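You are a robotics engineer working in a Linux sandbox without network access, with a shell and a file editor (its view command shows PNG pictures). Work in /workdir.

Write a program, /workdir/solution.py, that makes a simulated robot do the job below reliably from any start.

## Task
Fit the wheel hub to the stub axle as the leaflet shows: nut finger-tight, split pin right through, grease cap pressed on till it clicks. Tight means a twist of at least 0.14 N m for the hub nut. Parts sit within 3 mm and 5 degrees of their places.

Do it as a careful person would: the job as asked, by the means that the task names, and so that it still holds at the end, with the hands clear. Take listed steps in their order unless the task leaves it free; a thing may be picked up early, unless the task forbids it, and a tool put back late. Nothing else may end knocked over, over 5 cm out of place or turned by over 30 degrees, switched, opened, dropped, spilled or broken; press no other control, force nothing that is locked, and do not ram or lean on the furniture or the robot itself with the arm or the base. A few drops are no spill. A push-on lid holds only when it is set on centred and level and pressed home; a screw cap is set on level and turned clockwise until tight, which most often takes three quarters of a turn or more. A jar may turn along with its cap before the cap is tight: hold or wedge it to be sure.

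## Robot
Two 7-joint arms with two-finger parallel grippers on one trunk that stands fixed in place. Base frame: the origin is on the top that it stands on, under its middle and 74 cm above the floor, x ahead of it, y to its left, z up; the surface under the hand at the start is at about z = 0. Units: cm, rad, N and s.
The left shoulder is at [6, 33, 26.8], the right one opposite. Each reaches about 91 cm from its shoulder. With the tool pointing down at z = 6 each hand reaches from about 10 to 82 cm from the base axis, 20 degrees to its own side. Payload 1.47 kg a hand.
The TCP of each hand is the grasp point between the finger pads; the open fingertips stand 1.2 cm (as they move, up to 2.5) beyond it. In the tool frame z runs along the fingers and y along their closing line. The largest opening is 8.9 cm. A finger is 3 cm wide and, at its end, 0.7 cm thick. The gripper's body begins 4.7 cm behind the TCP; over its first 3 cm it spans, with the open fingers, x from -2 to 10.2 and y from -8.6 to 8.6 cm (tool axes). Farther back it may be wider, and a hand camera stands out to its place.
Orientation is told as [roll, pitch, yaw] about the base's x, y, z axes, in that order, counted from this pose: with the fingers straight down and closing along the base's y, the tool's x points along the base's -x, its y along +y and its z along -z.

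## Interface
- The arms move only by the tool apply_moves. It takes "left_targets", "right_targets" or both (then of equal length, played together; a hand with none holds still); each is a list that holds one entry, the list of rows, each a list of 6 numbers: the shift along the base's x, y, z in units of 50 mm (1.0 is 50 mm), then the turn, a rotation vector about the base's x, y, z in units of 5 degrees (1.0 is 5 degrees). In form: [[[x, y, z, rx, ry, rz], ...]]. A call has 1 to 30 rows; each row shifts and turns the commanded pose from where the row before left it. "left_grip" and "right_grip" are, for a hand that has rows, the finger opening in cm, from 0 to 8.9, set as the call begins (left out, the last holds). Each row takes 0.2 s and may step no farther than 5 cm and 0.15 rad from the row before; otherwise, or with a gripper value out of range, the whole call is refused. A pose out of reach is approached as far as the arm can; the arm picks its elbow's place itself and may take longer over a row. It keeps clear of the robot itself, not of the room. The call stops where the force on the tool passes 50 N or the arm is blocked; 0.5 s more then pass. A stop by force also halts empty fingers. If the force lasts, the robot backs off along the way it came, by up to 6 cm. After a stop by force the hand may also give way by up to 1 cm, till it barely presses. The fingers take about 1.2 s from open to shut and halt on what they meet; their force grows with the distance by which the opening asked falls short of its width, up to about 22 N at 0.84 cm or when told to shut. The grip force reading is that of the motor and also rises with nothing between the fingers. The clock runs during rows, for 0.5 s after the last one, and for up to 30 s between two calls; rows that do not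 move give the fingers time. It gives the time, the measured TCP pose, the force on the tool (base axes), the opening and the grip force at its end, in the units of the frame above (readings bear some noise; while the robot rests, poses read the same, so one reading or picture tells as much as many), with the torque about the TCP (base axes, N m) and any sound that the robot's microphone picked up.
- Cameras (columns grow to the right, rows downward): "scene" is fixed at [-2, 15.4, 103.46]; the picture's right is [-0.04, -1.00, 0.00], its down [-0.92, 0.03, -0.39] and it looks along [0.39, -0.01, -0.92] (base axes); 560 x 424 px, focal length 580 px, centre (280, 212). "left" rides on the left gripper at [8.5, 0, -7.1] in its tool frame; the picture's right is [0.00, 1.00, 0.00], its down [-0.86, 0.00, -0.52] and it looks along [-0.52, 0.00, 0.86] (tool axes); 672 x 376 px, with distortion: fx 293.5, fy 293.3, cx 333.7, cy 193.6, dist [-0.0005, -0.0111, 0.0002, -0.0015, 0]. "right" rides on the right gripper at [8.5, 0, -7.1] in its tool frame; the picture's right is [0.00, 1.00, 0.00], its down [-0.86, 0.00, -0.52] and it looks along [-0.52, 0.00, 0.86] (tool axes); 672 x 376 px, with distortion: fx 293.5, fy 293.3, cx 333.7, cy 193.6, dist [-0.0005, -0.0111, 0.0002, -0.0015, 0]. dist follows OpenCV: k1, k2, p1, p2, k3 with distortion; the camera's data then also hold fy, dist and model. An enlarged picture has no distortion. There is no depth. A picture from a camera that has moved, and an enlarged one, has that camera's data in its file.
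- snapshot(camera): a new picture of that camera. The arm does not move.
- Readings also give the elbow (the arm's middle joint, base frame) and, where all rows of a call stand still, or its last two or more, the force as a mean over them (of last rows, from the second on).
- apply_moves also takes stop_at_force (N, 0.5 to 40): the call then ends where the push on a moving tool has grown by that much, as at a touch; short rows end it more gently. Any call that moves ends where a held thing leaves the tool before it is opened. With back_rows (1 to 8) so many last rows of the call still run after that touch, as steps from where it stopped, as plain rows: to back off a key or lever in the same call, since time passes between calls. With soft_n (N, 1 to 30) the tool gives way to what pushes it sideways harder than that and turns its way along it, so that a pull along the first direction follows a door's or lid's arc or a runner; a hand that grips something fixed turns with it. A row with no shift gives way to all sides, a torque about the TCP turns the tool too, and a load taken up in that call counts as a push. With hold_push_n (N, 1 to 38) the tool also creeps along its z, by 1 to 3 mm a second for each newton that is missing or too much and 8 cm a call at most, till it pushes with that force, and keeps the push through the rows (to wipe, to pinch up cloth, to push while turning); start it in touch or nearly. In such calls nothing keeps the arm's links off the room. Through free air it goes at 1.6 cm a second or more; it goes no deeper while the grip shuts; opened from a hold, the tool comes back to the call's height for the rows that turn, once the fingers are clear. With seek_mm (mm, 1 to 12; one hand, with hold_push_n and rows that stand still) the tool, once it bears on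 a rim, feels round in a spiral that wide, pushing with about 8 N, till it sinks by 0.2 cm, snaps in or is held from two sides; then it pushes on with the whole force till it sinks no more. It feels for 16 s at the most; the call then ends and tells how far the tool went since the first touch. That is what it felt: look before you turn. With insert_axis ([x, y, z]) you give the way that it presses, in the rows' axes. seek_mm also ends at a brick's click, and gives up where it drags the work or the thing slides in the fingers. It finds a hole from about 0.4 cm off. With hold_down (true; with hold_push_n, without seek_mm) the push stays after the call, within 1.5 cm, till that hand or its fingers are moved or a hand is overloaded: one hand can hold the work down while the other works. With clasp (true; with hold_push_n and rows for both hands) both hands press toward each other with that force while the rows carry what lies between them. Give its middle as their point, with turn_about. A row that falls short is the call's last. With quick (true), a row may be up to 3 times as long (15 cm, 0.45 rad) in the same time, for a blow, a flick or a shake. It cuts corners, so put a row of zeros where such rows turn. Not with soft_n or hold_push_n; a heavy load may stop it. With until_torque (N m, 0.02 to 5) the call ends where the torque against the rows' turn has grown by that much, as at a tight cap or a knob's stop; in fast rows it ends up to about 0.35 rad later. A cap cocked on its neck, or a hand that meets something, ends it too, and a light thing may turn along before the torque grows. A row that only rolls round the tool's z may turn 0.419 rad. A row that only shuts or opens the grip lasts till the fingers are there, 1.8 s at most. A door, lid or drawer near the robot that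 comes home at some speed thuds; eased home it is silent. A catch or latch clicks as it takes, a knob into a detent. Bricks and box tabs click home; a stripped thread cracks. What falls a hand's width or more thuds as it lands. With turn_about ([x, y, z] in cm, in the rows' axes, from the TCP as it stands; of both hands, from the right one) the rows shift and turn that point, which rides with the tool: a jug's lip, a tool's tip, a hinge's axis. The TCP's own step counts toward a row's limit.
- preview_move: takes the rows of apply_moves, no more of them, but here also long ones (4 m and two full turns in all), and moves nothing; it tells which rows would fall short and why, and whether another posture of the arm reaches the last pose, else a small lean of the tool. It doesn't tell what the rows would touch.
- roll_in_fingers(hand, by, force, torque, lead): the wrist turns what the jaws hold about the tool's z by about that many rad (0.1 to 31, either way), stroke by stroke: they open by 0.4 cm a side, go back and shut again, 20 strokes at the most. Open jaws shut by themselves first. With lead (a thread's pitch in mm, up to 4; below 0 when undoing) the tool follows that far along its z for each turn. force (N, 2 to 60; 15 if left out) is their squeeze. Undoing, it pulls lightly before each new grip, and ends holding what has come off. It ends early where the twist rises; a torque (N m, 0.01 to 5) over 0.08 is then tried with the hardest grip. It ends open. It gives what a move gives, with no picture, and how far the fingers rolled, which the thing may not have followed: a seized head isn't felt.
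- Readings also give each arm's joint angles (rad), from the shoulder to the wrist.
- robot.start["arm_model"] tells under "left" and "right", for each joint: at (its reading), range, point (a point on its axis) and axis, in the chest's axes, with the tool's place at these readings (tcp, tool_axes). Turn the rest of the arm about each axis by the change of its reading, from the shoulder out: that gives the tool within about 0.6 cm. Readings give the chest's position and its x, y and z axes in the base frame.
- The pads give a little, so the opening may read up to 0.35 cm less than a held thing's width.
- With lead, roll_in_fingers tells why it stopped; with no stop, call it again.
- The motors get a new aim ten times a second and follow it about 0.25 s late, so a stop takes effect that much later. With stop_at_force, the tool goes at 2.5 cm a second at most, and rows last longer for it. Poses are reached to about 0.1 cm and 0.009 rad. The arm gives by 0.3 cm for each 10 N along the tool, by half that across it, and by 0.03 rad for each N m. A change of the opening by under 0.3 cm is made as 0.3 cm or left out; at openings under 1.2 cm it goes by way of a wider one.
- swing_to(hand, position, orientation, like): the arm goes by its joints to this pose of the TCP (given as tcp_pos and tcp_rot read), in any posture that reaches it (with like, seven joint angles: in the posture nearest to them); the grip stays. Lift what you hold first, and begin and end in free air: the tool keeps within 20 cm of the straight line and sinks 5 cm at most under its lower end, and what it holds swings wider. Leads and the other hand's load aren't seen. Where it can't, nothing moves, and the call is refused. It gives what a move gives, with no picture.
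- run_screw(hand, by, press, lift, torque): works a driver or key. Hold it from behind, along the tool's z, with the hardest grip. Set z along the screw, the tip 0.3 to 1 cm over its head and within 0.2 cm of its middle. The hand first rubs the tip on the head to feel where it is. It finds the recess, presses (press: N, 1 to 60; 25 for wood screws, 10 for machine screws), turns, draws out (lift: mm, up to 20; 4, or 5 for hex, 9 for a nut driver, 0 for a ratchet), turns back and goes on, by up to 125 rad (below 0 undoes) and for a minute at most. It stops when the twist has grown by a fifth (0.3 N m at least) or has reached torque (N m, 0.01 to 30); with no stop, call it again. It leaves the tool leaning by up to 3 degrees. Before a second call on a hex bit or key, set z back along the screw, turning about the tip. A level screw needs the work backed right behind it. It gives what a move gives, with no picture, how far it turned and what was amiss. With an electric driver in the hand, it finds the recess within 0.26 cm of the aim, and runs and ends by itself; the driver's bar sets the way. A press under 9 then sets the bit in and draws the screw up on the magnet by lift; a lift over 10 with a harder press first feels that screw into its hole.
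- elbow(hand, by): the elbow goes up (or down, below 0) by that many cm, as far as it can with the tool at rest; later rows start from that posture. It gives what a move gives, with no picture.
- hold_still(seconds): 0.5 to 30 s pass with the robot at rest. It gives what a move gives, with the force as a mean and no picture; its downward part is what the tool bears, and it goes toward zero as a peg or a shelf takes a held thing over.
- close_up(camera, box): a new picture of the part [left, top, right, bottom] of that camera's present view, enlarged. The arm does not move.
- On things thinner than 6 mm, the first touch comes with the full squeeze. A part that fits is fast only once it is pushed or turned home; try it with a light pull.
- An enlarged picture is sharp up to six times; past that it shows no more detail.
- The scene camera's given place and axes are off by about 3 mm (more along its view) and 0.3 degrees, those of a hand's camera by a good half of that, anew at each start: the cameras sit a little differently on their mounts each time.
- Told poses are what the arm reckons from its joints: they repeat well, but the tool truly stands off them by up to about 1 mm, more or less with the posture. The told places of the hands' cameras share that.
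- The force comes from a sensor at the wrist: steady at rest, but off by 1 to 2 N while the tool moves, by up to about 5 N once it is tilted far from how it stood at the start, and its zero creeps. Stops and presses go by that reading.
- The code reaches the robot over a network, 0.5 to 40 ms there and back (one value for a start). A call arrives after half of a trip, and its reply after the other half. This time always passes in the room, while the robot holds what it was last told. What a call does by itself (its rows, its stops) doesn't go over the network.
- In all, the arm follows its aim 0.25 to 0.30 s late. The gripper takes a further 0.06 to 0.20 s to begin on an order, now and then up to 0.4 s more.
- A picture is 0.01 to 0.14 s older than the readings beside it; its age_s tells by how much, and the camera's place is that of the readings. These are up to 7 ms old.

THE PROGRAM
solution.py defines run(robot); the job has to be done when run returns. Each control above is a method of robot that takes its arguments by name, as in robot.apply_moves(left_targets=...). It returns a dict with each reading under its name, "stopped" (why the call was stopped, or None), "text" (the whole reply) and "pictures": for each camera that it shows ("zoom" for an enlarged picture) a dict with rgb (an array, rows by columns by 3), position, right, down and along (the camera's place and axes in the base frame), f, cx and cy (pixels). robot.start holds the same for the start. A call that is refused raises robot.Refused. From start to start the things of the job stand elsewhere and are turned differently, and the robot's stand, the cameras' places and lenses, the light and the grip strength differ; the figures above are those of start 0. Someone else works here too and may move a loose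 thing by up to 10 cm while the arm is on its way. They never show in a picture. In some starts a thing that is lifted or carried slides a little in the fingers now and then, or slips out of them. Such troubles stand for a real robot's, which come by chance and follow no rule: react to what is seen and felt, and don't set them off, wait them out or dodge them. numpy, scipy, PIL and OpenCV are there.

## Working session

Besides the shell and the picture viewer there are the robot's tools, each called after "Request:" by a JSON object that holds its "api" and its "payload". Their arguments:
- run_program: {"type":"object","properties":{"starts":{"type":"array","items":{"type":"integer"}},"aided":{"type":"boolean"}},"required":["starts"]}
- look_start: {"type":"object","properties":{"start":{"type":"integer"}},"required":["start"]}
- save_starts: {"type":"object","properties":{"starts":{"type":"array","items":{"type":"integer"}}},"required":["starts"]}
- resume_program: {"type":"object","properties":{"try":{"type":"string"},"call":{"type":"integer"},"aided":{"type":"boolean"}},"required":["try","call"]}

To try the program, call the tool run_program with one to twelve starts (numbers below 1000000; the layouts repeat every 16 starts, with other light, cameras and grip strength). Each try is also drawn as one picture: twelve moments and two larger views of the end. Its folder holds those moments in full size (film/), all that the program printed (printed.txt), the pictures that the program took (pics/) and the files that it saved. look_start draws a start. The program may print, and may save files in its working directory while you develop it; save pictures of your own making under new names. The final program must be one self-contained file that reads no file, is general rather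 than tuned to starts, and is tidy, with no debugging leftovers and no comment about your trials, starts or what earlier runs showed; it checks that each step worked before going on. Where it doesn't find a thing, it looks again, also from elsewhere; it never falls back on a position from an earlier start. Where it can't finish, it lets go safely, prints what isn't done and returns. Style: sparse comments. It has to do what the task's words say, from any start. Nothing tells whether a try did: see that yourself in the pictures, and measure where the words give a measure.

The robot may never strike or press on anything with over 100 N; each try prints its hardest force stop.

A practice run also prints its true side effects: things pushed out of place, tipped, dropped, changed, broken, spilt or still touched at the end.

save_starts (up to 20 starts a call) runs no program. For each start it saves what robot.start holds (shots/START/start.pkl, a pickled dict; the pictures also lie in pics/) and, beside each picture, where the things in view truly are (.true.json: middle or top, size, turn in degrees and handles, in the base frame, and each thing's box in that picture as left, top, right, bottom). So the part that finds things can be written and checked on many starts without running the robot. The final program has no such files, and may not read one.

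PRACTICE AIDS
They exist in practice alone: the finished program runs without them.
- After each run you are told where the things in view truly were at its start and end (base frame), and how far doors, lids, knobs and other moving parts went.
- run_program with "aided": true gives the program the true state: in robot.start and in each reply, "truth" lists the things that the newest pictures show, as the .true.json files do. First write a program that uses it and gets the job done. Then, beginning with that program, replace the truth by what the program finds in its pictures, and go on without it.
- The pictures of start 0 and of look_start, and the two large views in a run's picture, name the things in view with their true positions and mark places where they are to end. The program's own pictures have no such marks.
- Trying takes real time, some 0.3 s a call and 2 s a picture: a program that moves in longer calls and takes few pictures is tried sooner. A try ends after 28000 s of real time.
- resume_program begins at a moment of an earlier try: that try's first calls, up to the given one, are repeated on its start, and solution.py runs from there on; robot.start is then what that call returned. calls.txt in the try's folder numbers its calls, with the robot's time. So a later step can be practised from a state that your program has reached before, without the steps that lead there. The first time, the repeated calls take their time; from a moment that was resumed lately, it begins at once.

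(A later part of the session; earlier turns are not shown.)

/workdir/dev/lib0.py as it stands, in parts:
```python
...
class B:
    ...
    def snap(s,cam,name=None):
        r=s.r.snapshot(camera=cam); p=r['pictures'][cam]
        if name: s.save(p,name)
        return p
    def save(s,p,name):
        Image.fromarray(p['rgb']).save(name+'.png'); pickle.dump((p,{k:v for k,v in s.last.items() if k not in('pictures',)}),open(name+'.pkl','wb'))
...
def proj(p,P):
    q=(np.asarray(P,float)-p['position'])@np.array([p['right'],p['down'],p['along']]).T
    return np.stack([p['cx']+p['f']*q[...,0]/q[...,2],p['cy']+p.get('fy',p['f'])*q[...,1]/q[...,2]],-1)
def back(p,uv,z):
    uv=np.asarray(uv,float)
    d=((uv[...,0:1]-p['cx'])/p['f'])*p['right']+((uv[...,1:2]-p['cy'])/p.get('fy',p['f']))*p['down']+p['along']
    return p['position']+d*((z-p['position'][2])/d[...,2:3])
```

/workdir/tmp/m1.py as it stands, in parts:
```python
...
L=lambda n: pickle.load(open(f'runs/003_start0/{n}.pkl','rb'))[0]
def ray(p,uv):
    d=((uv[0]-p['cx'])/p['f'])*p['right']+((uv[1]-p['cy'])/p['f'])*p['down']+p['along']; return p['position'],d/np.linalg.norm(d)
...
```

```bash
cd /workdir; cat > tmp/m2.py <<'EOF'
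exec(open('tmp/m1.py').read().split("a0,a1")[0])
A=np.array([33.98,12.9])
def sil(p,uv,A=A):
    o,d=ray(p,uv); t=((A-o[:2])@d[:2])/(d[:2]@d[:2]); X=o+t*d
    return np.round([np.linalg.norm(X[:2]-A),X[2]],3)
def front(p,uv,r,A=A):
    o,d=ray(p,uv); e=o[:2]-A; a=d[:2]@d[:2]; b=e@d[:2]; t=(-b-np.sqrt(b*b-a*(e@e-r*r)))/a
    return round((o+t*d)[2],3)
p=L('axle1_1')
for uv in [(943,640),(1088,640),(936,490),(1092,490),(908,410),(1116,410)]: print(uv,sil(p,(uv[0]-672,uv[1]-378)))
for v,r in [(698,.72),(672,.8),(652,.8),(618,.8),(480,.8),(456,.95),(388,.95)]: print(v,r,front(p,(1013-672,v-378),r))
p=L('axle1_0')
for uv in [(304,575),(370,575),(293,528),(381,528)]: print(uv,sil(p,(uv[0],uv[1]-378)))
for v,r in [(556,1.25),(508,1.25),(494,2.0),(487,2.0)]: print(v,r,front(p,(336,v-378),r))
p=L('axletop_1')
print('top r',75/p['f']*(27.97-13.0),107/p['f']*(27.97-12.7),107/p['f']*(27.97-8.5),139/p['f']*(27.97-4.77))
p=L('axletop_0')
for uv in [(247,1207),(425,1207),(416,1384),(254,1383)]: print(back(p,(uv[0],uv[1]-1134),.7))
for z in (3.5,4,4.2):
  for uv in [(253,1240),(419,1240),(335,1220),(335,1372)]: print(z,back(p,(uv[0],uv[1]-1134),z))
def rad(n,px,z): p=L(n); return round(px/p['f']*(p['position'][2]-z),3)
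print('cap',rad('captop_0',129.5,3.9),rad('captop_0',149,3.5))
print('lock',rad('locktop_0',127,.8),rad('locktop_0',67,.8),'posts',rad('locktop_0',78,1.7),rad('locktop_0',30,1.7),rad('locktop_0',15,1.7))
print('nut',rad('nuttop_0',65,1),rad('nuttop_0',106,1))
print('washer',rad('washertop_0',143,1.8),rad('washertop_0',67,1.3),rad('washertop_0',72,1.8))
print('pin',rad('pintop_0',38,1.5),rad('pintop_0',11.5,1.5),back(L('pintop_0'),(968-672,1210-1134),1.45),back(L('pintop_0'),(1055-672,1493-1134),1.45))
p=L('lockside_0'); C=back(L('locktop_0'),(336,581-378),.9)[:2]; print(C)
for v,r in [(418,1.65),(452,1.65),(465,1.6),(506,1.05),(560,1.05)]: print(v,r,front(p,(1000-672,v-378),r,C))
p=L('capside_0'); C=back(L('captop_0'),(337,195),3.9)[:2]; print(C)
for v,r in [(3,2.8),(28,2.8),(52,2.5),(148,2.5),(183,2.15)]: print(v,r,front(p,(1008-672,v),r,C))
for uv in [(859,140),(1157,140),(861,250),(1157,250)]: print(uv,sil(p,(uv[0]-672,uv[1]),C))
EOF
python3 tmp/m2.py
```

```text
(943, 640) [ 0.756 11.837]
(1088, 640) [ 0.82  11.852]
(936, 490) [0.916 9.635]
(1092, 490) [0.972 9.656]
(908, 410) [1.327 8.304]
(1116, 410) [1.346 8.328]
698 0.72 13.104
672 0.8 12.859
652 0.8 12.615
618 0.8 12.186
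480 0.8 10.214
456 0.95 9.982
388 0.95 8.818
(304, 575) [1.303 8.046]
(370, 575) [1.385 8.087]
(293, 528) [1.967 5.072]
(381, 528) [2.082 5.158]
556 1.25 8.216
508 1.25 4.894
494 2.0 4.9
487 2.0 4.315
top r 0.7311950504721588 1.0640768479322695 1.3567502442201236 2.1001628134158254
[34.05709892  4.65045166  0.7       ]
[25.69420023 12.84282553  0.7       ]
[33.97851933 21.3633592   0.7       ]
[42.42973114 12.99399359  0.7       ]
3.5 [35.15964645  6.99237936  3.5       ]
3.5 [28.02007607 13.98429548  3.5       ]
3.5 [30.85589056  9.65396137  3.5       ]
3.5 [37.25864072 16.20660933  3.5       ]
4 [35.14047781  7.11595383  4.        ]
4 [28.1465535  13.96523601  4.        ]
4 [30.92451785  9.72324001  4.        ]
4 [37.19665294 16.14221502  4.        ]
4.2 [35.13281036  7.16538362  4.2       ]
4.2 [28.19714448 13.95761222  4.2       ]
4.2 [30.95196876  9.75095146  4.2       ]
4.2 [37.17185783 16.11645729  4.2       ]
cap 2.145 2.518
lock 1.682 0.887 posts 0.993 0.382 0.191
nut 0.854 1.393
washer 1.818 0.871 0.915
pin 0.49 0.148 [ 26.82722834 -13.41780459   1.45      ] [ 28.46930951 -10.16855612   1.45      ]
[18.20209602 12.31054655]
418 1.65 0.051
452 1.65 0.69
465 1.6 0.861
506 1.05 0.916
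560 1.05 1.816
[26.4707477   5.70198825]
3 2.8 0.122
28 2.8 0.89
52 2.5 1.173
148 2.5 3.543
183 2.15 3.909
(859, 140) [2.732 1.251]
(1157, 140) [2.768 1.341]
(861, 250) [2.38  3.653]
(1157, 250) [2.412 3.718]
```

```bash
cd /workdir; cat > tmp/m3.py <<'EOF'
import sys,json; sys.path.insert(0,'dev')
from lib0 import *
def truth(s):
    T={}
    for c in ['scene','left','right']:
        for t in json.load(open(f'shots/{s}/pics/000_{c}.true.json'))['things']: T[t['name']]=t
    return T
tiles=[]
for s in range(16):
    T=truth(s); d=pickle.load(open(f'shots/{s}/start.pkl','rb'))
    lf=T.get('leaflet',{'centre':[60,-17,0],'yaw':-85})
    a=np.radians(lf['yaw']); u=np.array([np.cos(a),np.sin(a)]); v=np.array([-np.sin(a),np.cos(a)]); c=np.array(lf['centre'][:2])
    k=2.6
    U,V=np.meshgrid(np.arange(-80,80,1/k),np.arange(30,-80,-1/k))
    P=np.dstack([c[0]+U*u[0]+V*v[0],c[1]+U*u[1]+V*v[1],0*U])
    p=d['pictures']['scene']; uv=proj(p,P).astype(np.float32)
    im=cv2.remap(p['rgb'],uv[...,0],uv[...,1],cv2.INTER_LINEAR)
    px=lambda Q:(int(((np.array(Q[:2])-c)@u+80)*k),int((30-(np.array(Q[:2])-c)@v)*k))
    for Q in [(6,33),(6,-33),(0,0)]: cv2.circle(im,px(Q),int(6.3*k),(255,0,0),1)
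    for n,t in T.items(): cv2.circle(im,px(t['centre']),2,(255,0,255),-1)
    for vv in (0,10,20): cv2.line(im,(0,int((30-vv)*k)),(500,int((30-vv)*k)),(0,0,255),1)
    cv2.putText(im,str(s),(5,280),0,.7,(255,255,0),2)
    tiles.append(im)
    print(s,lf['yaw'],'bases',[np.round([(np.array(Q)-c)@u,(np.array(Q)-c)@v]).tolist() for Q in [(6,33),(6,-33),(0,0)]])
Image.fromarray(np.vstack([np.hstack(tiles[i*4:i*4+4]) for i in range(4)])).save('tmp/a.png')
EOF
python3 tmp/m3.py
```

```text
0 -140.0 bases [[20.0, -61.0], [62.0, -10.0], [46.0, -39.0]]
1 -43.0 bases [[-63.0, -7.0], [-18.0, -56.0], [-44.0, -36.0]]
2 -94.0 bases [[-58.0, -61.0], [8.0, -56.0], [-25.0, -64.0]]
3 -100.0 bases [[-7.0, -49.0], [58.0, -37.0], [27.0, -49.0]]
4 -50.0 bases [[-55.0, -22.0], [-5.0, -64.0], [-34.0, -47.0]]
5 -132.0 bases [[8.0, -58.0], [57.0, -14.0], [36.0, -41.0]]
6 -50.0 bases [[-49.0, -23.0], [2.0, -65.0], [-28.0, -48.0]]
7 -52.0 bases [[-62.0, -23.0], [-10.0, -63.0], [-39.0, -48.0]]
8 -45.0 bases [[-61.0, -16.0], [-14.0, -63.0], [-41.0, -43.0]]
9 -85 bases [[-55.0, -49.0], [11.0, -55.0], [-22.0, -58.0]]
10 -43.0 bases [[-56.0, -8.0], [-11.0, -56.0], [-38.0, -36.0]]
11 -42.0 bases [[-62.0, -14.0], [-18.0, -63.0], [-45.0, -43.0]]
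12 -81.0 bases [[-71.0, -47.0], [-6.0, -57.0], [-39.0, -58.0]]
13 -55.0 bases [[-53.0, -25.0], [1.0, -63.0], [-29.0, -49.0]]
14 -133.0 bases [[12.0, -56.0], [60.0, -11.0], [40.0, -38.0]]
15 -51.0 bases [[-51.0, -18.0], [0.0, -59.0], [-29.0, -43.0]]
```

View /workdir/tmp/a.png

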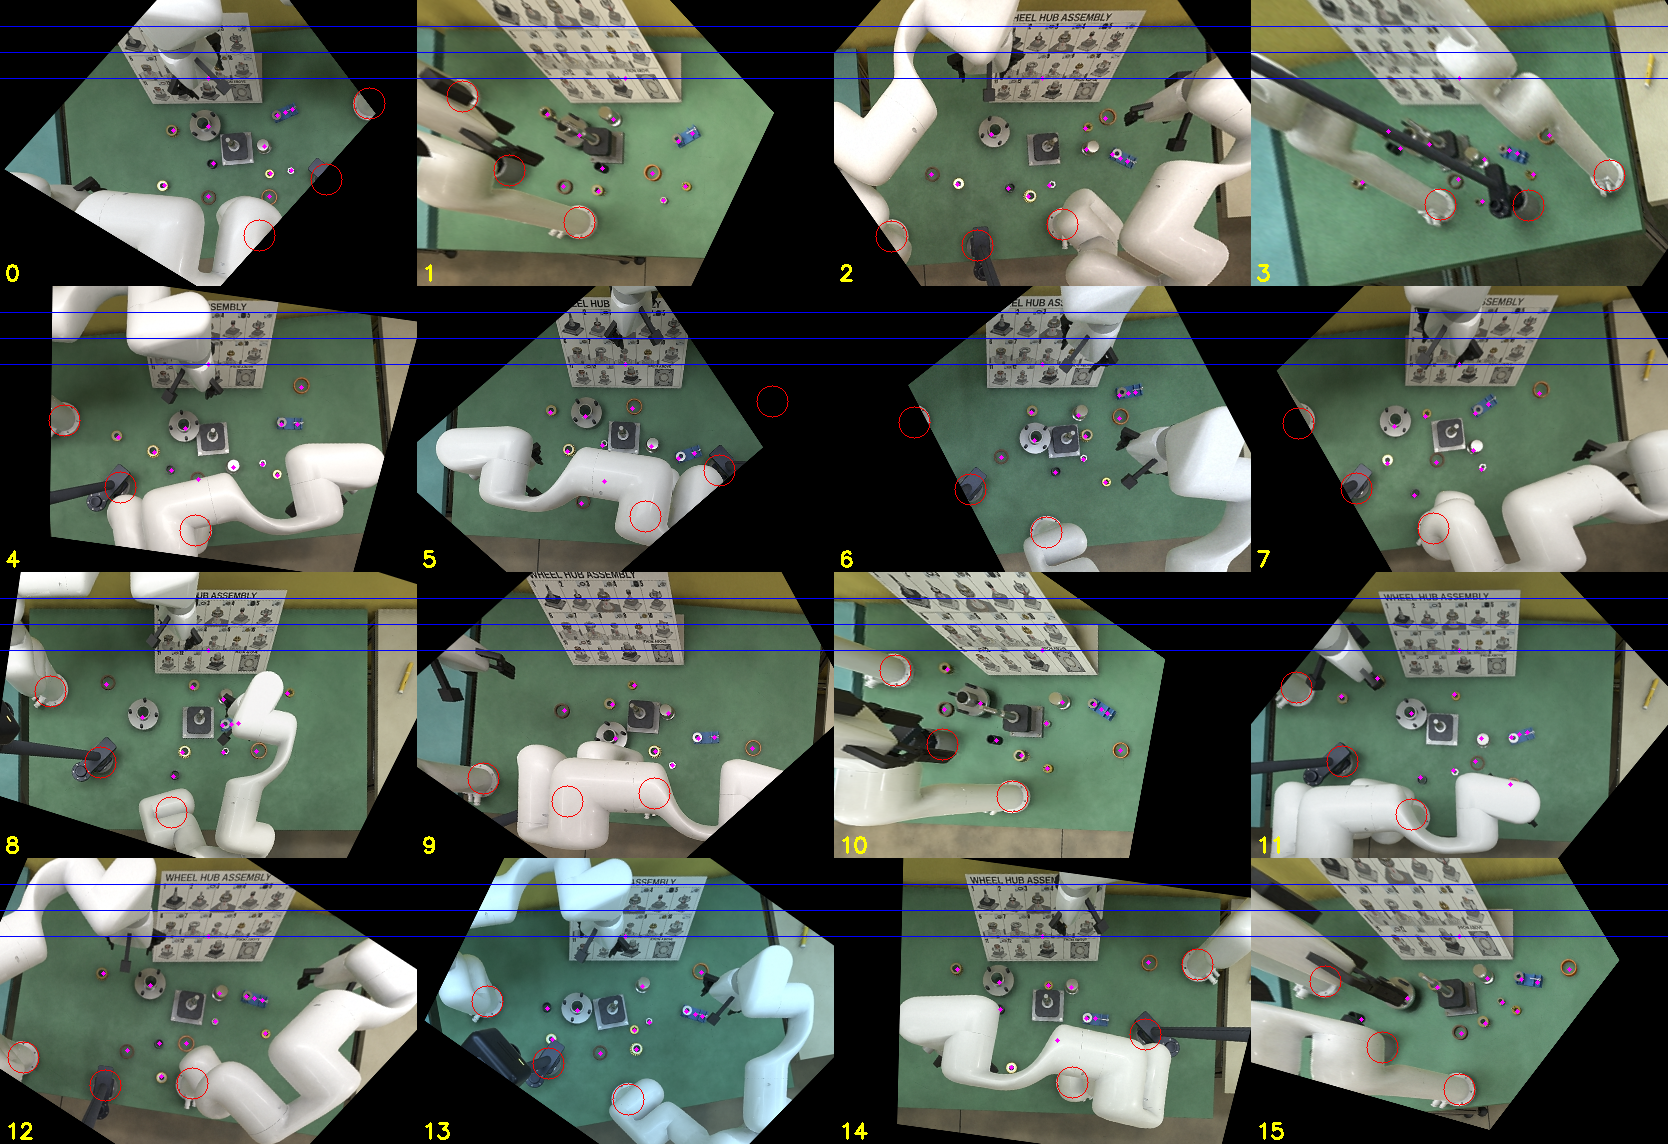

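View /workdir/runs/003_start0/film.png

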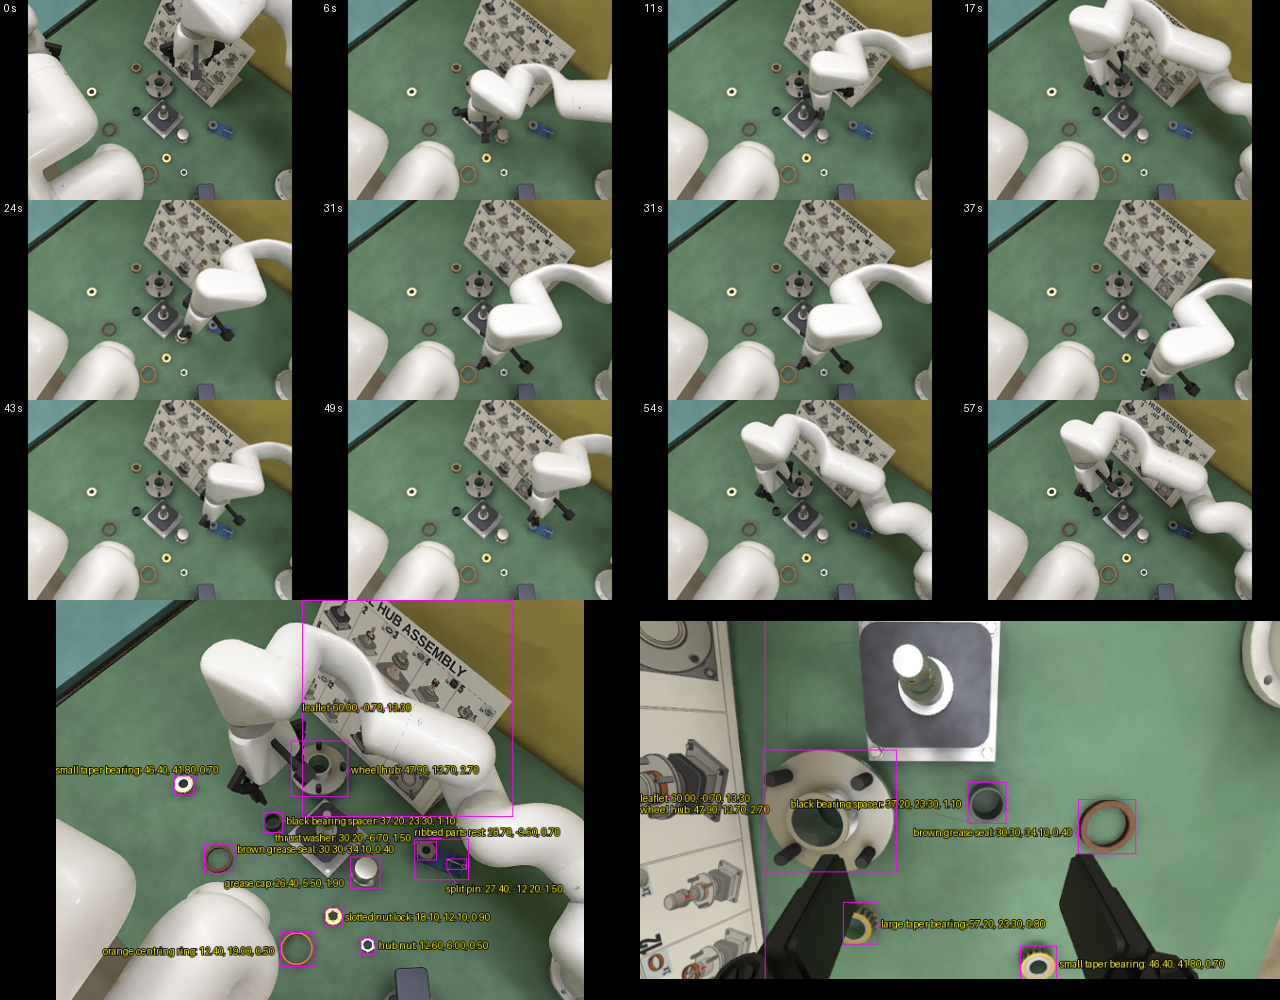

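```bash
cd /workdir; cat > tmp/k1.py <<'EOF'
import sys,json; sys.path.insert(0,'dev')
from lib0 import *
def tr(p,rx):
    T=np.eye(4); T[:3,3]=p; T[:3,:3]=Rot.from_rotvec([rx,0,0]).as_matrix(); return T
H=np.pi/2
J=[tr((0,0,26.7),0),tr((0,0,0),-H),tr((0,-29.3,0),H),tr((5.25,0,0),H),tr((7.75,-34.25,0),H),tr((0,0,0),H),tr((7.6,9.7,0),-H)]
def frames(q,base):
    T=np.eye(4); T[:3,3]=base; out=[]
    for j,a in zip(J,q):
        Z=np.eye(4); Z[:3,:3]=Rot.from_rotvec([0,0,a]).as_matrix()
        T=T@j@Z; out.append(T)
    return out
if __name__=='__main__':
  for s in (0,1,2,9):
    d=pickle.load(open(f'shots/{s}/start.pkl','rb'))
    for h in ('left','right'):
        m=d['arm_model'][h]; q=np.array(m['at'])
        if h=='left': q=q*np.array([-1,1,-1,1,-1,1,-1])
        F=frames(q,(6,33 if h=='left' else -33,0.1))
        print(s,h,m['at']); print(np.round([f[:3,3]-[0,0,26.8]-np.array(p) for f,p in zip(F,m['point'])],2)[[2,4,6]].ravel(), np.round([f[:3,2]@a for f,a in zip(F,m['axis'])],3))
        print(np.round(F[-1][:3,:3].T@np.array(m['tool_axes']).T,3).ravel(), F[-1][:3,:3].T@(np.array(d[h+'_tcp_pos'])-F[-1][:3,3]))
EOF
python3 tmp/k1.py
```

```text
0 left [-1.02556, -0.41591, 0.46286, 2.00032, 0.18221, 1.51844, 2.53596]
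[ 0.000e+00 -0.000e+00 -1.000e-02 -1.119e+01 -1.287e+01  2.375e+01
 -6.460e+00 -1.164e+01  3.267e+01] [-1.     1.    -1.    -1.    -0.653  0.989 -0.665]
[ 0.759  0.293  0.582  0.019  0.883 -0.469 -0.651  0.367  0.665] [ 26.23046993 -12.20527631  40.16013882]
0 right [0.78679, 0.10053, 0.08151, 1.5317, -0.0082, 1.51006, -2.27329]
[-0.    0.   -0.01  0.2   0.26 -2.73 -0.31 -0.32 -3.29] [ 1.     1.     1.    -1.     0.997  1.     0.997]
[ 0.999  0.001 -0.051  0.002  0.998  0.06   0.051 -0.06   0.997] [-0.89339053  1.01873005 11.61936181]
1 left [0.80879, -0.10699, 0.1316, 1.76331, 0.01466, 1.48458, -2.20348]
[-0.000e+00  0.000e+00 -1.000e-02 -2.700e+00  3.400e+00  1.271e+01
 -9.200e-01  8.800e-01  1.628e+01] [-1.     1.    -1.    -1.    -0.927  1.    -0.927]
[ 0.974 -0.03   0.223 -0.04   0.952  0.302 -0.221 -0.304  0.927] [ 6.07403418  8.66624199 29.45286957]
1 right [-1.00688, -0.54053, 0.30753, 2.11377, 0.15621, 1.54933, 2.39861]
[ 0.000e+00  0.000e+00 -1.000e-02 -1.528e+01  1.963e+01  2.642e+01
 -1.076e+01  1.799e+01  3.811e+01] [ 1.     1.     1.    -1.     0.466  0.987  0.479]
[ 0.703 -0.397  0.59  -0.122  0.75   0.65  -0.701 -0.528  0.479] [30.86670837 22.27948726 42.54471112]
2 left [0.55083, 0.18466, 0.16668, 1.40063, -0.03194, 1.55858, -2.42636]
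[-1.000e-02  0.000e+00 -1.000e-02  1.200e-01 -5.900e-01 -1.188e+01
 -2.690e+00  1.780e+00 -1.386e+01] [-1.     1.    -1.    -1.    -0.943  1.    -0.943]
[ 0.967 -0.018 -0.253 -0.039  0.975 -0.217  0.251  0.22   0.943] [-2.86599595 -1.84750085  0.00395015]
2 right [-0.85661, -0.70721, 0.34121, 2.23524, 0.21869, 1.58458, 2.55132]
[ 0.000e+00  0.000e+00 -1.000e-02 -2.488e+01  2.382e+01  2.625e+01
 -2.027e+01  2.454e+01  4.048e+01] [ 1.     1.     1.    -1.     0.239  0.964  0.275]
[ 0.466 -0.547  0.696 -0.125  0.738  0.664 -0.876 -0.396  0.275] [42.51632772 21.22677739 42.78388955]
9 left [0.87127, -0.05079, 0.08779, 1.57184, 0.00541, 1.61984, -2.18114]
[ 0.   -0.   -0.01 -0.02  0.02  0.08 -0.    0.    0.08] [-1.  1. -1. -1. -1.  1. -1.]
[ 1.    -0.     0.001  0.     1.     0.002 -0.001 -0.002  1.   ] [ 0.0360303   0.02938527 15.084835  ]
9 right [-1.48877, -0.26634, -0.05219, 2.008, -0.01396, 1.39923, 1.60413]
[-0.   -0.   -0.   -0.81 13.94 26.25 -0.79  9.22 35.57] [ 1.     1.     1.    -1.     0.641  1.     0.641]
[ 1.    -0.     0.029 -0.022  0.642  0.767 -0.019 -0.767  0.641] [ 0.67358697 32.8454536  39.51777101]
```

```bash
cd /workdir; cat > tmp/k2.py <<'EOF'
exec(open('tmp/k1.py').read().split("if __name__")[0])
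def conv(q,h):
    q=np.array(q,float).copy(); q[3]=np.pi-q[3]
    return q*np.array([-1,1,-1,1,-1,1,-1]) if h=='left' else q
CAPS=[(0,(0,0,-24),(0,0,0),5.5),(1,(0,0,-2),(0,0,7),5.3),(1,(0,0,7),(0,-16,5),5),(1,(0,-16,5),(0,-17,0),5),
 (2,(0,0,-12),(0,0,-6),5),(2,(0,0,-6),(5.25,-1,0),5),(3,(0,0,-1),(0,0,7),4.8),(3,(0,0,7),(7.75,-6,5),4.8),(3,(7.75,-6,3),(7.75,-17,0),4.8),
 (4,(0,0,-17),(0,6,-8),4),(4,(0,6,-8),(0,6,0),4),(5,(0,0,-2),(7.6,0,0),4.8),(5,(7.6,-2,0),(7.6,8,0),4.3),(6,(0,0,0),(0,0,7),4.5)]
def draw(p,F,im,k):
    for i,a,b,r in CAPS:
        for t in np.linspace(0,1,4):
            P=F[i][:3,:3]@(np.array(a)*(1-t)+np.array(b)*t)+F[i][:3,3]
            z=(P-p['position'])@p['along']
            if z<5: continue
            uv=proj(p,P)*k
            cv2.circle(im,(int(uv[0]),int(uv[1])),int(k*p['f']*r/z),[(255,0,0),(0,160,0),(0,0,255),(255,0,255),(0,180,180),(255,120,0),(0,0,0)][i],1,cv2.LINE_AA)
if __name__=='__main__':
  tiles=[]
  for s in (2,8,13,1):
    d=pickle.load(open(f'shots/{s}/start.pkl','rb')); p=d['pictures']['scene']; k=1.5
    im=cv2.resize(p['rgb'],None,fx=k,fy=k,interpolation=cv2.INTER_CUBIC)
    for h in ('left','right'):
        m=d['arm_model'][h]; F=frames(conv(m['at'],h),(6,33 if h=='left' else -33,0.1))
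        print(np.round(F[-1][:3,:3].T@np.array(m['tool_axes']).T,3).ravel(), F[-1][:3,:3].T@(np.array(d[h+'_tcp_pos'])-F[-1][:3,3]))
        draw(p,F,im,k)
    tiles.append(im)
  Image.fromarray(np.vstack([np.hstack(tiles[:2]),np.hstack(tiles[2:])])).save('tmp/a.png')
EOF
python3 tmp/k2.py
```

```text
[ 1. -0.  0.  0.  1.  0. -0. -0.  1.] [3.87444743e-03 9.58524476e-03 1.49883957e+01]
[ 1. -0.  0.  0.  1.  0. -0. -0.  1.] [-1.91263032e-02 -4.46626125e-03  1.49719003e+01]
[ 1. -0.  0.  0.  1.  0. -0. -0.  1.] [ 1.40039253e-02 -1.23994230e-02  1.49808799e+01]
[ 1. -0.  0.  0.  1.  0. -0. -0.  1.] [ 0.01764741 -0.02195988 14.97323538]
[ 1.  0. -0. -0.  1.  0.  0. -0.  1.] [ 0.01586073 -0.02808258 14.97758689]
[ 1.  0. -0. -0.  1.  0.  0. -0.  1.] [ 2.07493778e-02 -5.73898965e-03  1.49818776e+01]
[ 1. -0. -0.  0.  1. -0.  0.  0.  1.] [-3.03360764e-03 -1.65362744e-03  1.49902445e+01]
[ 1.  0.  0. -0.  1. -0. -0.  0.  1.] [-1.33672430e-03 -1.16826946e-02  1.49968674e+01]
```

View /workdir/tmp/a.png

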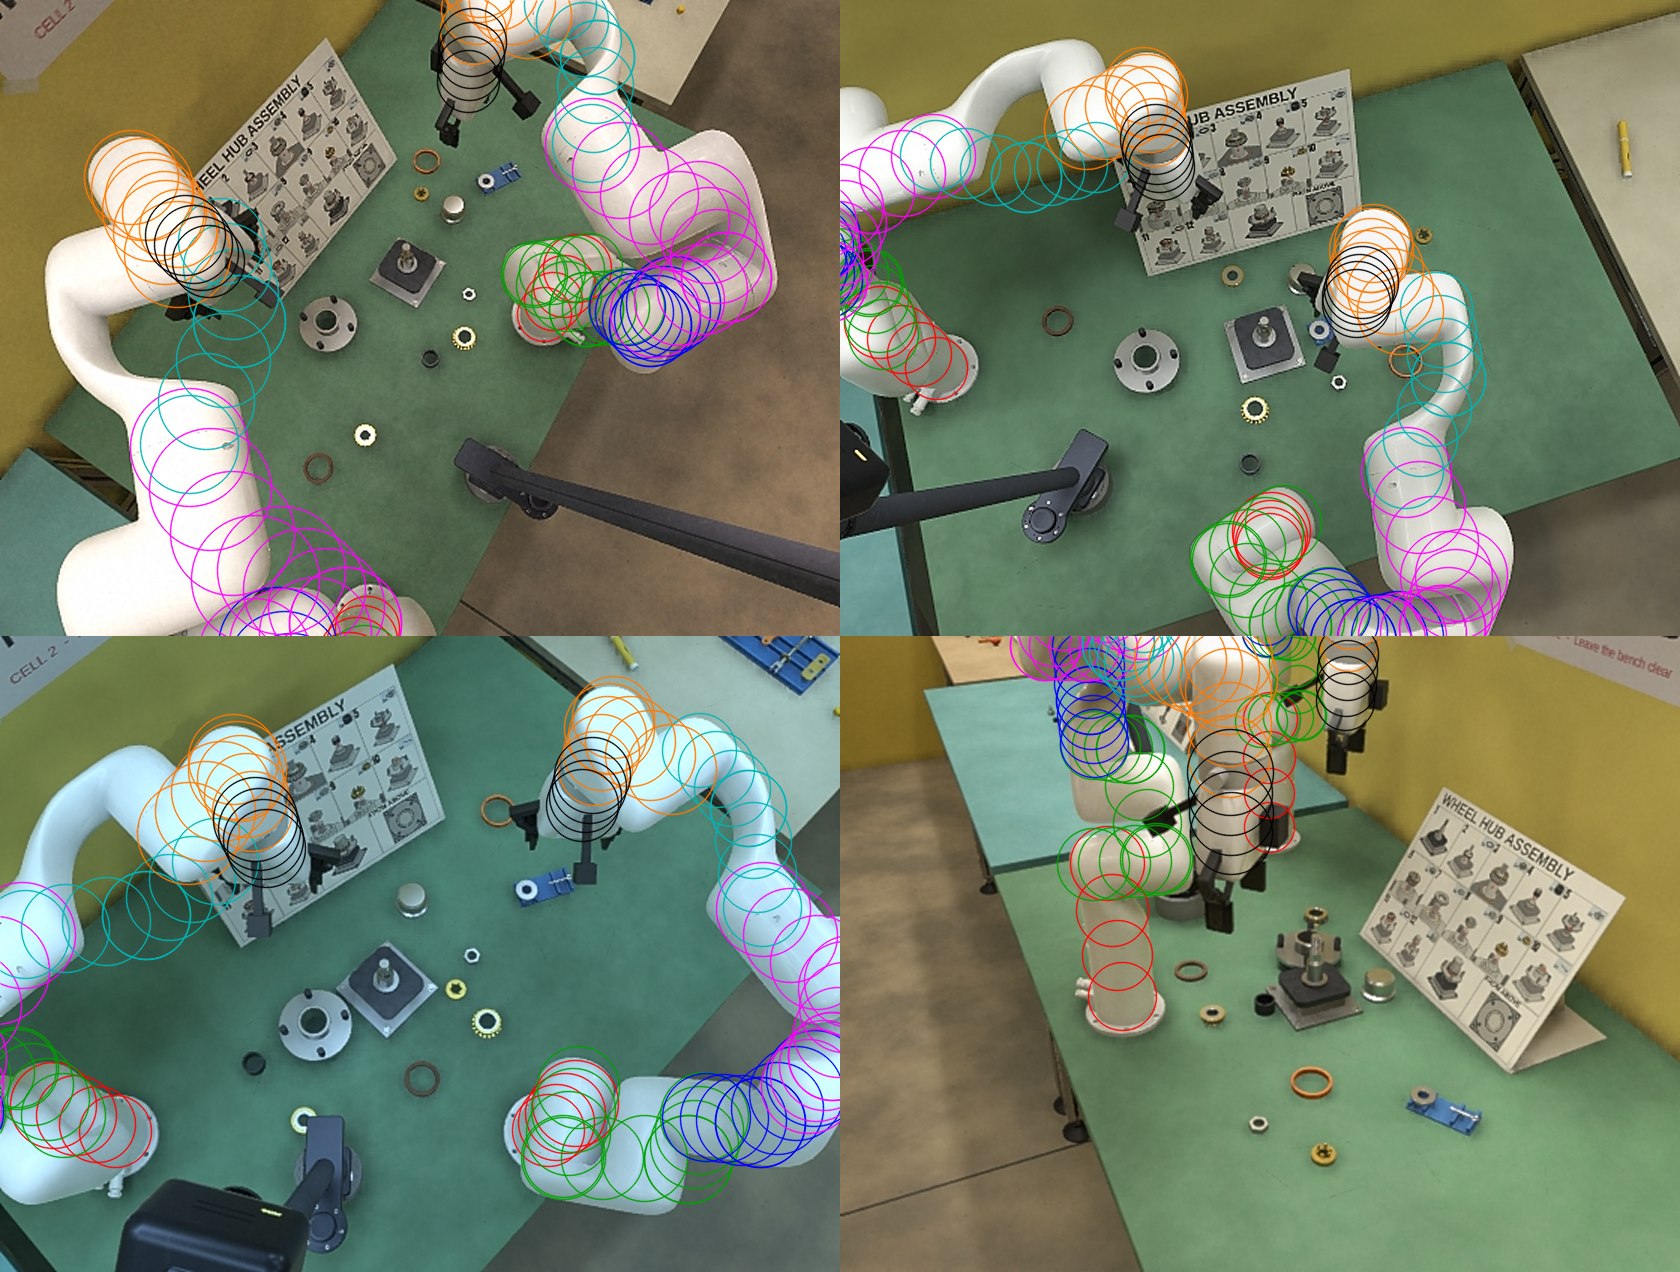

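Request:
{"api": "save_starts", "payload": {"starts": [16,17,18,19,20,21,22,23,24,25,26,27,28,29,30,31,32,33,34,35]}}

```text
shots/16: start.pkl, pics/000_scene.true.json, pics/000_right.true.json, pics/000_left.true.json
shots/17: start.pkl, pics/000_scene.true.json, pics/000_right.true.json, pics/000_left.true.json
shots/18: start.pkl, pics/000_scene.true.json, pics/000_right.true.json, pics/000_left.true.json
shots/19: start.pkl, pics/000_scene.true.json, pics/000_right.true.json, pics/000_left.true.json
shots/20: start.pkl, pics/000_scene.true.json, pics/000_right.true.json, pics/000_left.true.json
shots/21: start.pkl, pics/000_scene.true.json, pics/000_right.true.json, pics/000_left.true.json
shots/22: start.pkl, pics/000_scene.true.json, pics/000_right.true.json, pics/000_left.true.json
shots/23: start.pkl, pics/000_scene.true.json, pics/000_right.true.json, pics/000_left.true.json
shots/24: start.pkl, pics/000_scene.true.json, pics/000_right.true.json, pics/000_left.true.json
shots/25: start.pkl, pics/000_scene.true.json, pics/000_right.true.json, pics/000_left.true.json
shots/26: start.pkl, pics/000_scene.true.json, pics/000_right.true.json, pics/000_left.true.json
shots/27: start.pkl, pics/000_scene.true.json, pics/000_right.true.json, pics/000_left.true.json
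shots/28: start.pkl, pics/000_scene.true.json, pics/000_right.true.json, pics/000_left.true.json
shots/29: start.pkl, pics/000_scene.true.json, pics/000_right.true.json, pics/000_left.true.json
shots/30: start.pkl, pics/000_scene.true.json, pics/000_right.true.json, pics/000_left.true.json
shots/31: start.pkl, pics/000_scene.true.json, pics/000_right.true.json, pics/000_left.true.json
shots/32: start.pkl, pics/000_scene.true.json, pics/000_right.true.json, pics/000_left.true.json
shots/33: start.pkl, pics/000_scene.true.json, pics/000_right.true.json, pics/000_left.true.json
shots/34: start.pkl, pics/000_scene.true.json, pics/000_right.true.json, pics/000_left.true.json
shots/35: start.pkl, pics/000_scene.true.json, pics/000_right.true.json, pics/000_left.true.json
```

Request:
{"api": "save_starts", "payload": {"starts": [36,37,38,39,40,41,42,43,44,45,46,47,48,49,50,51,52,53,54,55]}}

```text
shots/36: start.pkl, pics/000_scene.true.json, pics/000_right.true.json, pics/000_left.true.json
shots/37: start.pkl, pics/000_scene.true.json, pics/000_right.true.json, pics/000_left.true.json
shots/38: start.pkl, pics/000_scene.true.json, pics/000_right.true.json, pics/000_left.true.json
shots/39: start.pkl, pics/000_scene.true.json, pics/000_right.true.json, pics/000_left.true.json
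shots/40: start.pkl, pics/000_scene.true.json, pics/000_right.true.json, pics/000_left.true.json
shots/41: start.pkl, pics/000_scene.true.json, pics/000_right.true.json, pics/000_left.true.json
shots/42: start.pkl, pics/000_scene.true.json, pics/000_right.true.json, pics/000_left.true.json
shots/43: start.pkl, pics/000_scene.true.json, pics/000_right.true.json, pics/000_left.true.json
shots/44: start.pkl, pics/000_scene.true.json, pics/000_right.true.json, pics/000_left.true.json
shots/45: start.pkl, pics/000_scene.true.json, pics/000_right.true.json, pics/000_left.true.json
shots/46: start.pkl, pics/000_scene.true.json, pics/000_right.true.json, pics/000_left.true.json
shots/47: start.pkl, pics/000_scene.true.json, pics/000_right.true.json, pics/000_left.true.json
shots/48: start.pkl, pics/000_scene.true.json, pics/000_right.true.json, pics/000_left.true.json
shots/49: start.pkl, pics/000_scene.true.json, pics/000_right.true.json, pics/000_left.true.json
shots/50: start.pkl, pics/000_scene.true.json, pics/000_right.true.json, pics/000_left.true.json
shots/51: start.pkl, pics/000_scene.true.json, pics/000_right.true.json, pics/000_left.true.json
shots/52: start.pkl, pics/000_scene.true.json, pics/000_right.true.json, pics/000_left.true.json
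shots/53: start.pkl, pics/000_scene.true.json, pics/000_right.true.json, pics/000_left.true.json
shots/54: start.pkl, pics/000_scene.true.json, pics/000_right.true.json, pics/000_left.true.json
shots/55: start.pkl, pics/000_scene.true.json, pics/000_right.true.json, pics/000_left.true.json
```

Request:
{"api": "save_starts", "payload": {"starts": [56,57,58,59,60,61,62,63,64,65,66,67,68,69,70,71,72,73,74,75]}}

```text
shots/56: start.pkl, pics/000_scene.true.json, pics/000_right.true.json, pics/000_left.true.json
shots/57: start.pkl, pics/000_scene.true.json, pics/000_right.true.json, pics/000_left.true.json
shots/58: start.pkl, pics/000_scene.true.json, pics/000_right.true.json, pics/000_left.true.json
shots/59: start.pkl, pics/000_scene.true.json, pics/000_right.true.json, pics/000_left.true.json
shots/60: start.pkl, pics/000_scene.true.json, pics/000_right.true.json, pics/000_left.true.json
shots/61: start.pkl, pics/000_scene.true.json, pics/000_right.true.json, pics/000_left.true.json
shots/62: start.pkl, pics/000_scene.true.json, pics/000_right.true.json, pics/000_left.true.json
shots/63: start.pkl, pics/000_scene.true.json, pics/000_right.true.json, pics/000_left.true.json
shots/64: start.pkl, pics/000_scene.true.json, pics/000_right.true.json, pics/000_left.true.json
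shots/65: start.pkl, pics/000_scene.true.json, pics/000_right.true.json, pics/000_left.true.json
shots/66: start.pkl, pics/000_scene.true.json, pics/000_right.true.json, pics/000_left.true.json
shots/67: start.pkl, pics/000_scene.true.json, pics/000_right.true.json, pics/000_left.true.json
shots/68: start.pkl, pics/000_scene.true.json, pics/000_right.true.json, pics/000_left.true.json
shots/69: start.pkl, pics/000_scene.true.json, pics/000_right.true.json, pics/000_left.true.json
shots/70: start.pkl, pics/000_scene.true.json, pics/000_right.true.json, pics/000_left.true.json
shots/71: start.pkl, pics/000_scene.true.json, pics/000_right.true.json, pics/000_left.true.json
shots/72: start.pkl, pics/000_scene.true.json, pics/000_right.true.json, pics/000_left.true.json
shots/73: start.pkl, pics/000_scene.true.json, pics/000_right.true.json, pics/000_left.true.json
shots/74: start.pkl, pics/000_scene.true.json, pics/000_right.true.json, pics/000_left.true.json
shots/75: start.pkl, pics/000_scene.true.json, pics/000_right.true.json, pics/000_left.true.json
```

```bash
cd /workdir; cat > tmp/k3.py <<'EOF'
exec(open('tmp/k2.py').read().split("if __name__")[0])
D=[pickle.load(open(f'shots/{s}/start.pkl','rb')) for s in range(76)]
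for s in (0,16,32,48,64,1,17,33,49): print(s,D[s]['left_tcp_pos'],D[s]['right_tcp_pos'],D[s]['pictures']['scene']['position'],D[s]['pictures']['scene']['f'],D[s]['pictures']['right']['f'],D[s]['pictures']['right']['dist'],D[s]['pictures']['left']['f'])
import json
for s in (0,16,32): print([t['centre'] for t in json.load(open(f'shots/{s}/pics/000_scene.true.json'))['things']][:5])
def bg(rgb):
    h=cv2.cvtColor(cv2.GaussianBlur(rgb,(3,3),0),cv2.COLOR_RGB2HSV)
    return ((h[...,1]>70)&(h[...,2]>40)&(h[...,0]>8)&(h[...,0]<88))
M=[bg(d['pictures']['scene']['rgb']) for d in D]
g=np.arange(-36,24.1,1.); G=np.stack(np.meshgrid(g,g,g,indexing='ij'),-1).reshape(-1,3)
tiles=[]
def views(occ,name):
    occ=occ.reshape(len(g),len(g),len(g)); row=[]
    for ax in (2,1,0):
        im=cv2.resize((occ.sum(ax).T[::-1]*12).clip(0,255).astype(np.uint8),None,fx=4,fy=4,interpolation=cv2.INTER_NEAREST); im=np.dstack([im]*3)
        for v in range(-30,21,10):
            c=(255,0,0) if v==0 else (0,90,0)
            cv2.line(im,(int((v+36.5)*4),0),(int((v+36.5)*4),300),c); cv2.line(im,(0,int((24.5-v)*4)),(300,int((24.5-v)*4)),c)
        cv2.putText(im,name+' '+['yz','xz','xy'][ax],(2,12),0,.45,(255,255,0)); row.append(im)
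    return np.hstack(row)
for i in list(range(7))+['pole']:
    free=np.zeros(len(G)); seen=np.zeros(len(G))
    for d,m in zip(D,M):
        p=d['pictures']['scene']
        for h in ('left','right'):
            if i=='pole': P=G+[6,6,30]
            else:
                F=frames(conv(d['arm_model'][h]['at'],h),(6,33 if h=='left' else -33,0.1))[i]
                mir=np.ones(3)
                if h=='left': mir=np.array([1,-1,1]) if i in(0,2,4,6) else np.array([1,1,-1])
                P=(G*mir)@F[:3,:3].T+F[:3,3]
            uv=np.round(proj(p,P)).astype(int); ok=((P-p['position'])@p['along']>5)&(uv[:,0]>=0)&(uv[:,0]<560)&(uv[:,1]>=0)&(uv[:,1]<424)
            seen+=ok; free[ok]+=m[uv[ok,1],uv[ok,0]]
    tiles.append(views((free<=0.025*seen)&(seen>8),str(i)))
Image.fromarray(np.hstack([np.vstack(tiles[:4]),np.vstack(tiles[4:])])).save('tmp/a.png')
EOF
python3 tmp/k3.py
```

```text
Traceback (most recent call last):
  File "/workdir/tmp/k3.py", line 1, in <module>
    exec(open('tmp/k2.py').read().split("if __name__")[0])
    ~~~~^^^^^^^^^^^^^^^^^^^^^^^^^^^^^^^^^^^^^^^^^^^^^^^^^^
  File "<string>", line 1
    exec(open('tmp/k1.py').read().split("
                                        ^
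SyntaxError: unterminated string literal (detected at line 1)
```

View /workdir/tmp/a.png

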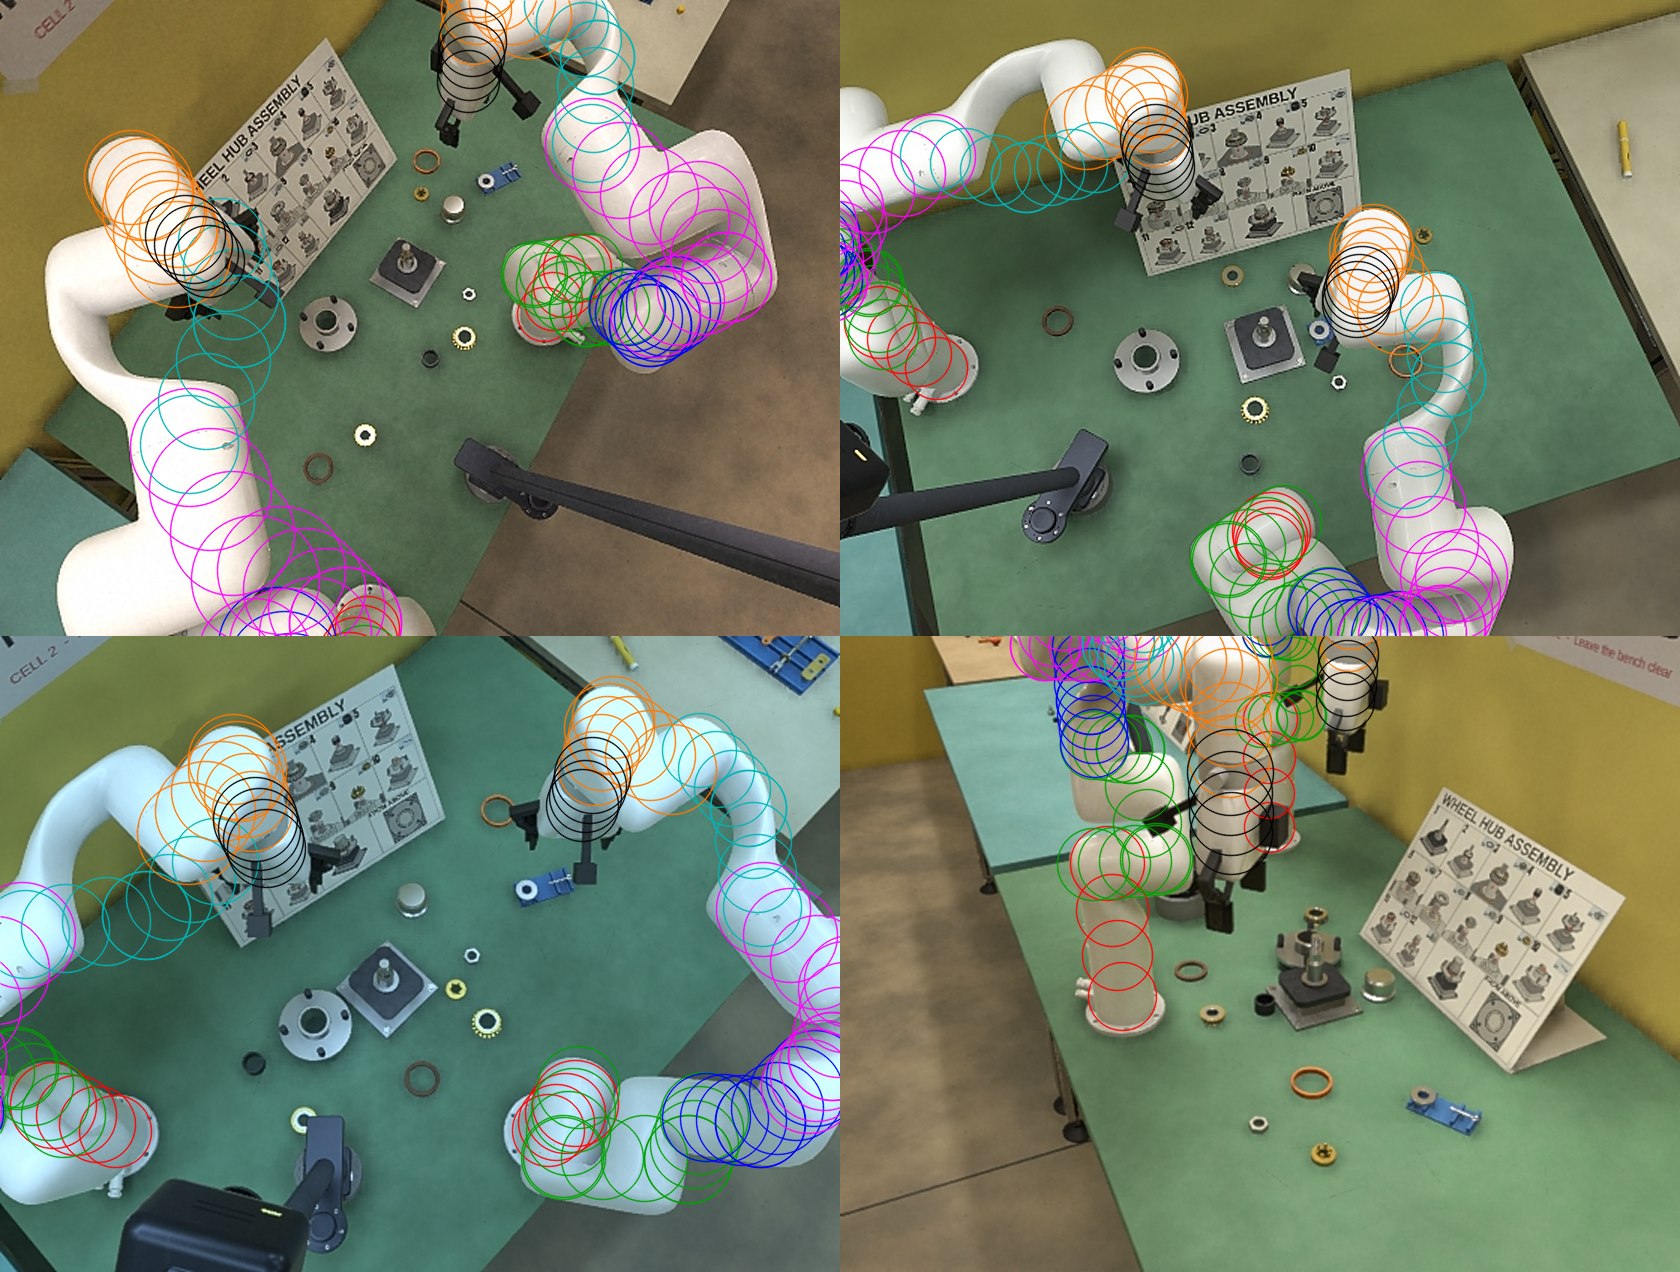

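```bash
cd /workdir; sed -i '1s/.*/from k1 import */' tmp/k2.py; sed -i '1s/.*/from k2 import */' tmp/k3.py; python3 tmp/k3.py
```

```text
0 [39.57, 48.24, 36.63] [38.79, 5.28, 36.39] [ -2.    15.4  103.46] 579.9 293.5 [-0.0005 -0.0111  0.0002 -0.0015  0.    ] 293.5
16 [30.36, 43.91, 39.6] [38.78, 5.45, 34.57] [50.87 97.83 63.1 ] 514.9 293.5 [-0.0005 -0.0111  0.0002 -0.0015  0.    ] 293.5
32 [35.23, 43.42, 32.79] [46.23, 2.47, 33.64] [ -4.46  13.8  102.34] 576.1 293.5 [-0.0005 -0.0111  0.0002 -0.0015  0.    ] 293.5
48 [37.13, 52.21, 31.06] [38.71, 5.86, 36.62] [ 12.2   28.45 107.67] 500.0 293.5 [-0.0005 -0.0111  0.0002 -0.0015  0.    ] 293.5
64 [36.42, 52.74, 31.74] [38.9, 4.47, 36.34] [ 27.8   40.19 107.69] 582.5 293.5 [-0.0005 -0.0111  0.0002 -0.0015  0.    ] 293.5
1 [31.87, -3.22, 36.56] [33.26, -50.61, 36.65] [  67.46 -129.27   86.85] 582.5 293.5 [-0.0005 -0.0111  0.0002 -0.0015  0.    ] 293.5
17 [39.01, -3.39, 32.33] [36.34, -53.93, 39.44] [  39.06 -135.2   148.29] 582.5 293.5 [-0.0005 -0.0111  0.0002 -0.0015  0.    ] 293.5
33 [31.96, -2.88, 41.0] [33.97, -43.69, 37.74] [  39.22 -106.35   68.18] 580.1 293.5 [-0.0005 -0.0111  0.0002 -0.0015  0.    ] 293.5
49 [31.74, -4.36, 42.0] [38.78, -52.99, 39.01] [  67.74 -119.84   99.14] 582.5 293.5 [-0.0005 -0.0111  0.0002 -0.0015  0.    ] 293.5
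[[30.3, 34.1, 0.4], [57.2, 23.3, 0.8], [37.2, 23.3, 1.1], [47.9, 13.7, 2.7], [46.4, 41.8, 0.7]]
[[30.3, 34.1, 0.4], [57.2, 23.4, 0.8], [37.2, 23.3, 1.1], [47.9, 13.7, 2.7], [46.4, 41.8, 0.7]]
[[30.3, 34.1, 0.4], [57.2, 23.4, 0.8], [37.2, 23.3, 1.1], [47.9, 13.7, 2.7], [46.4, 41.8, 0.7]]
```

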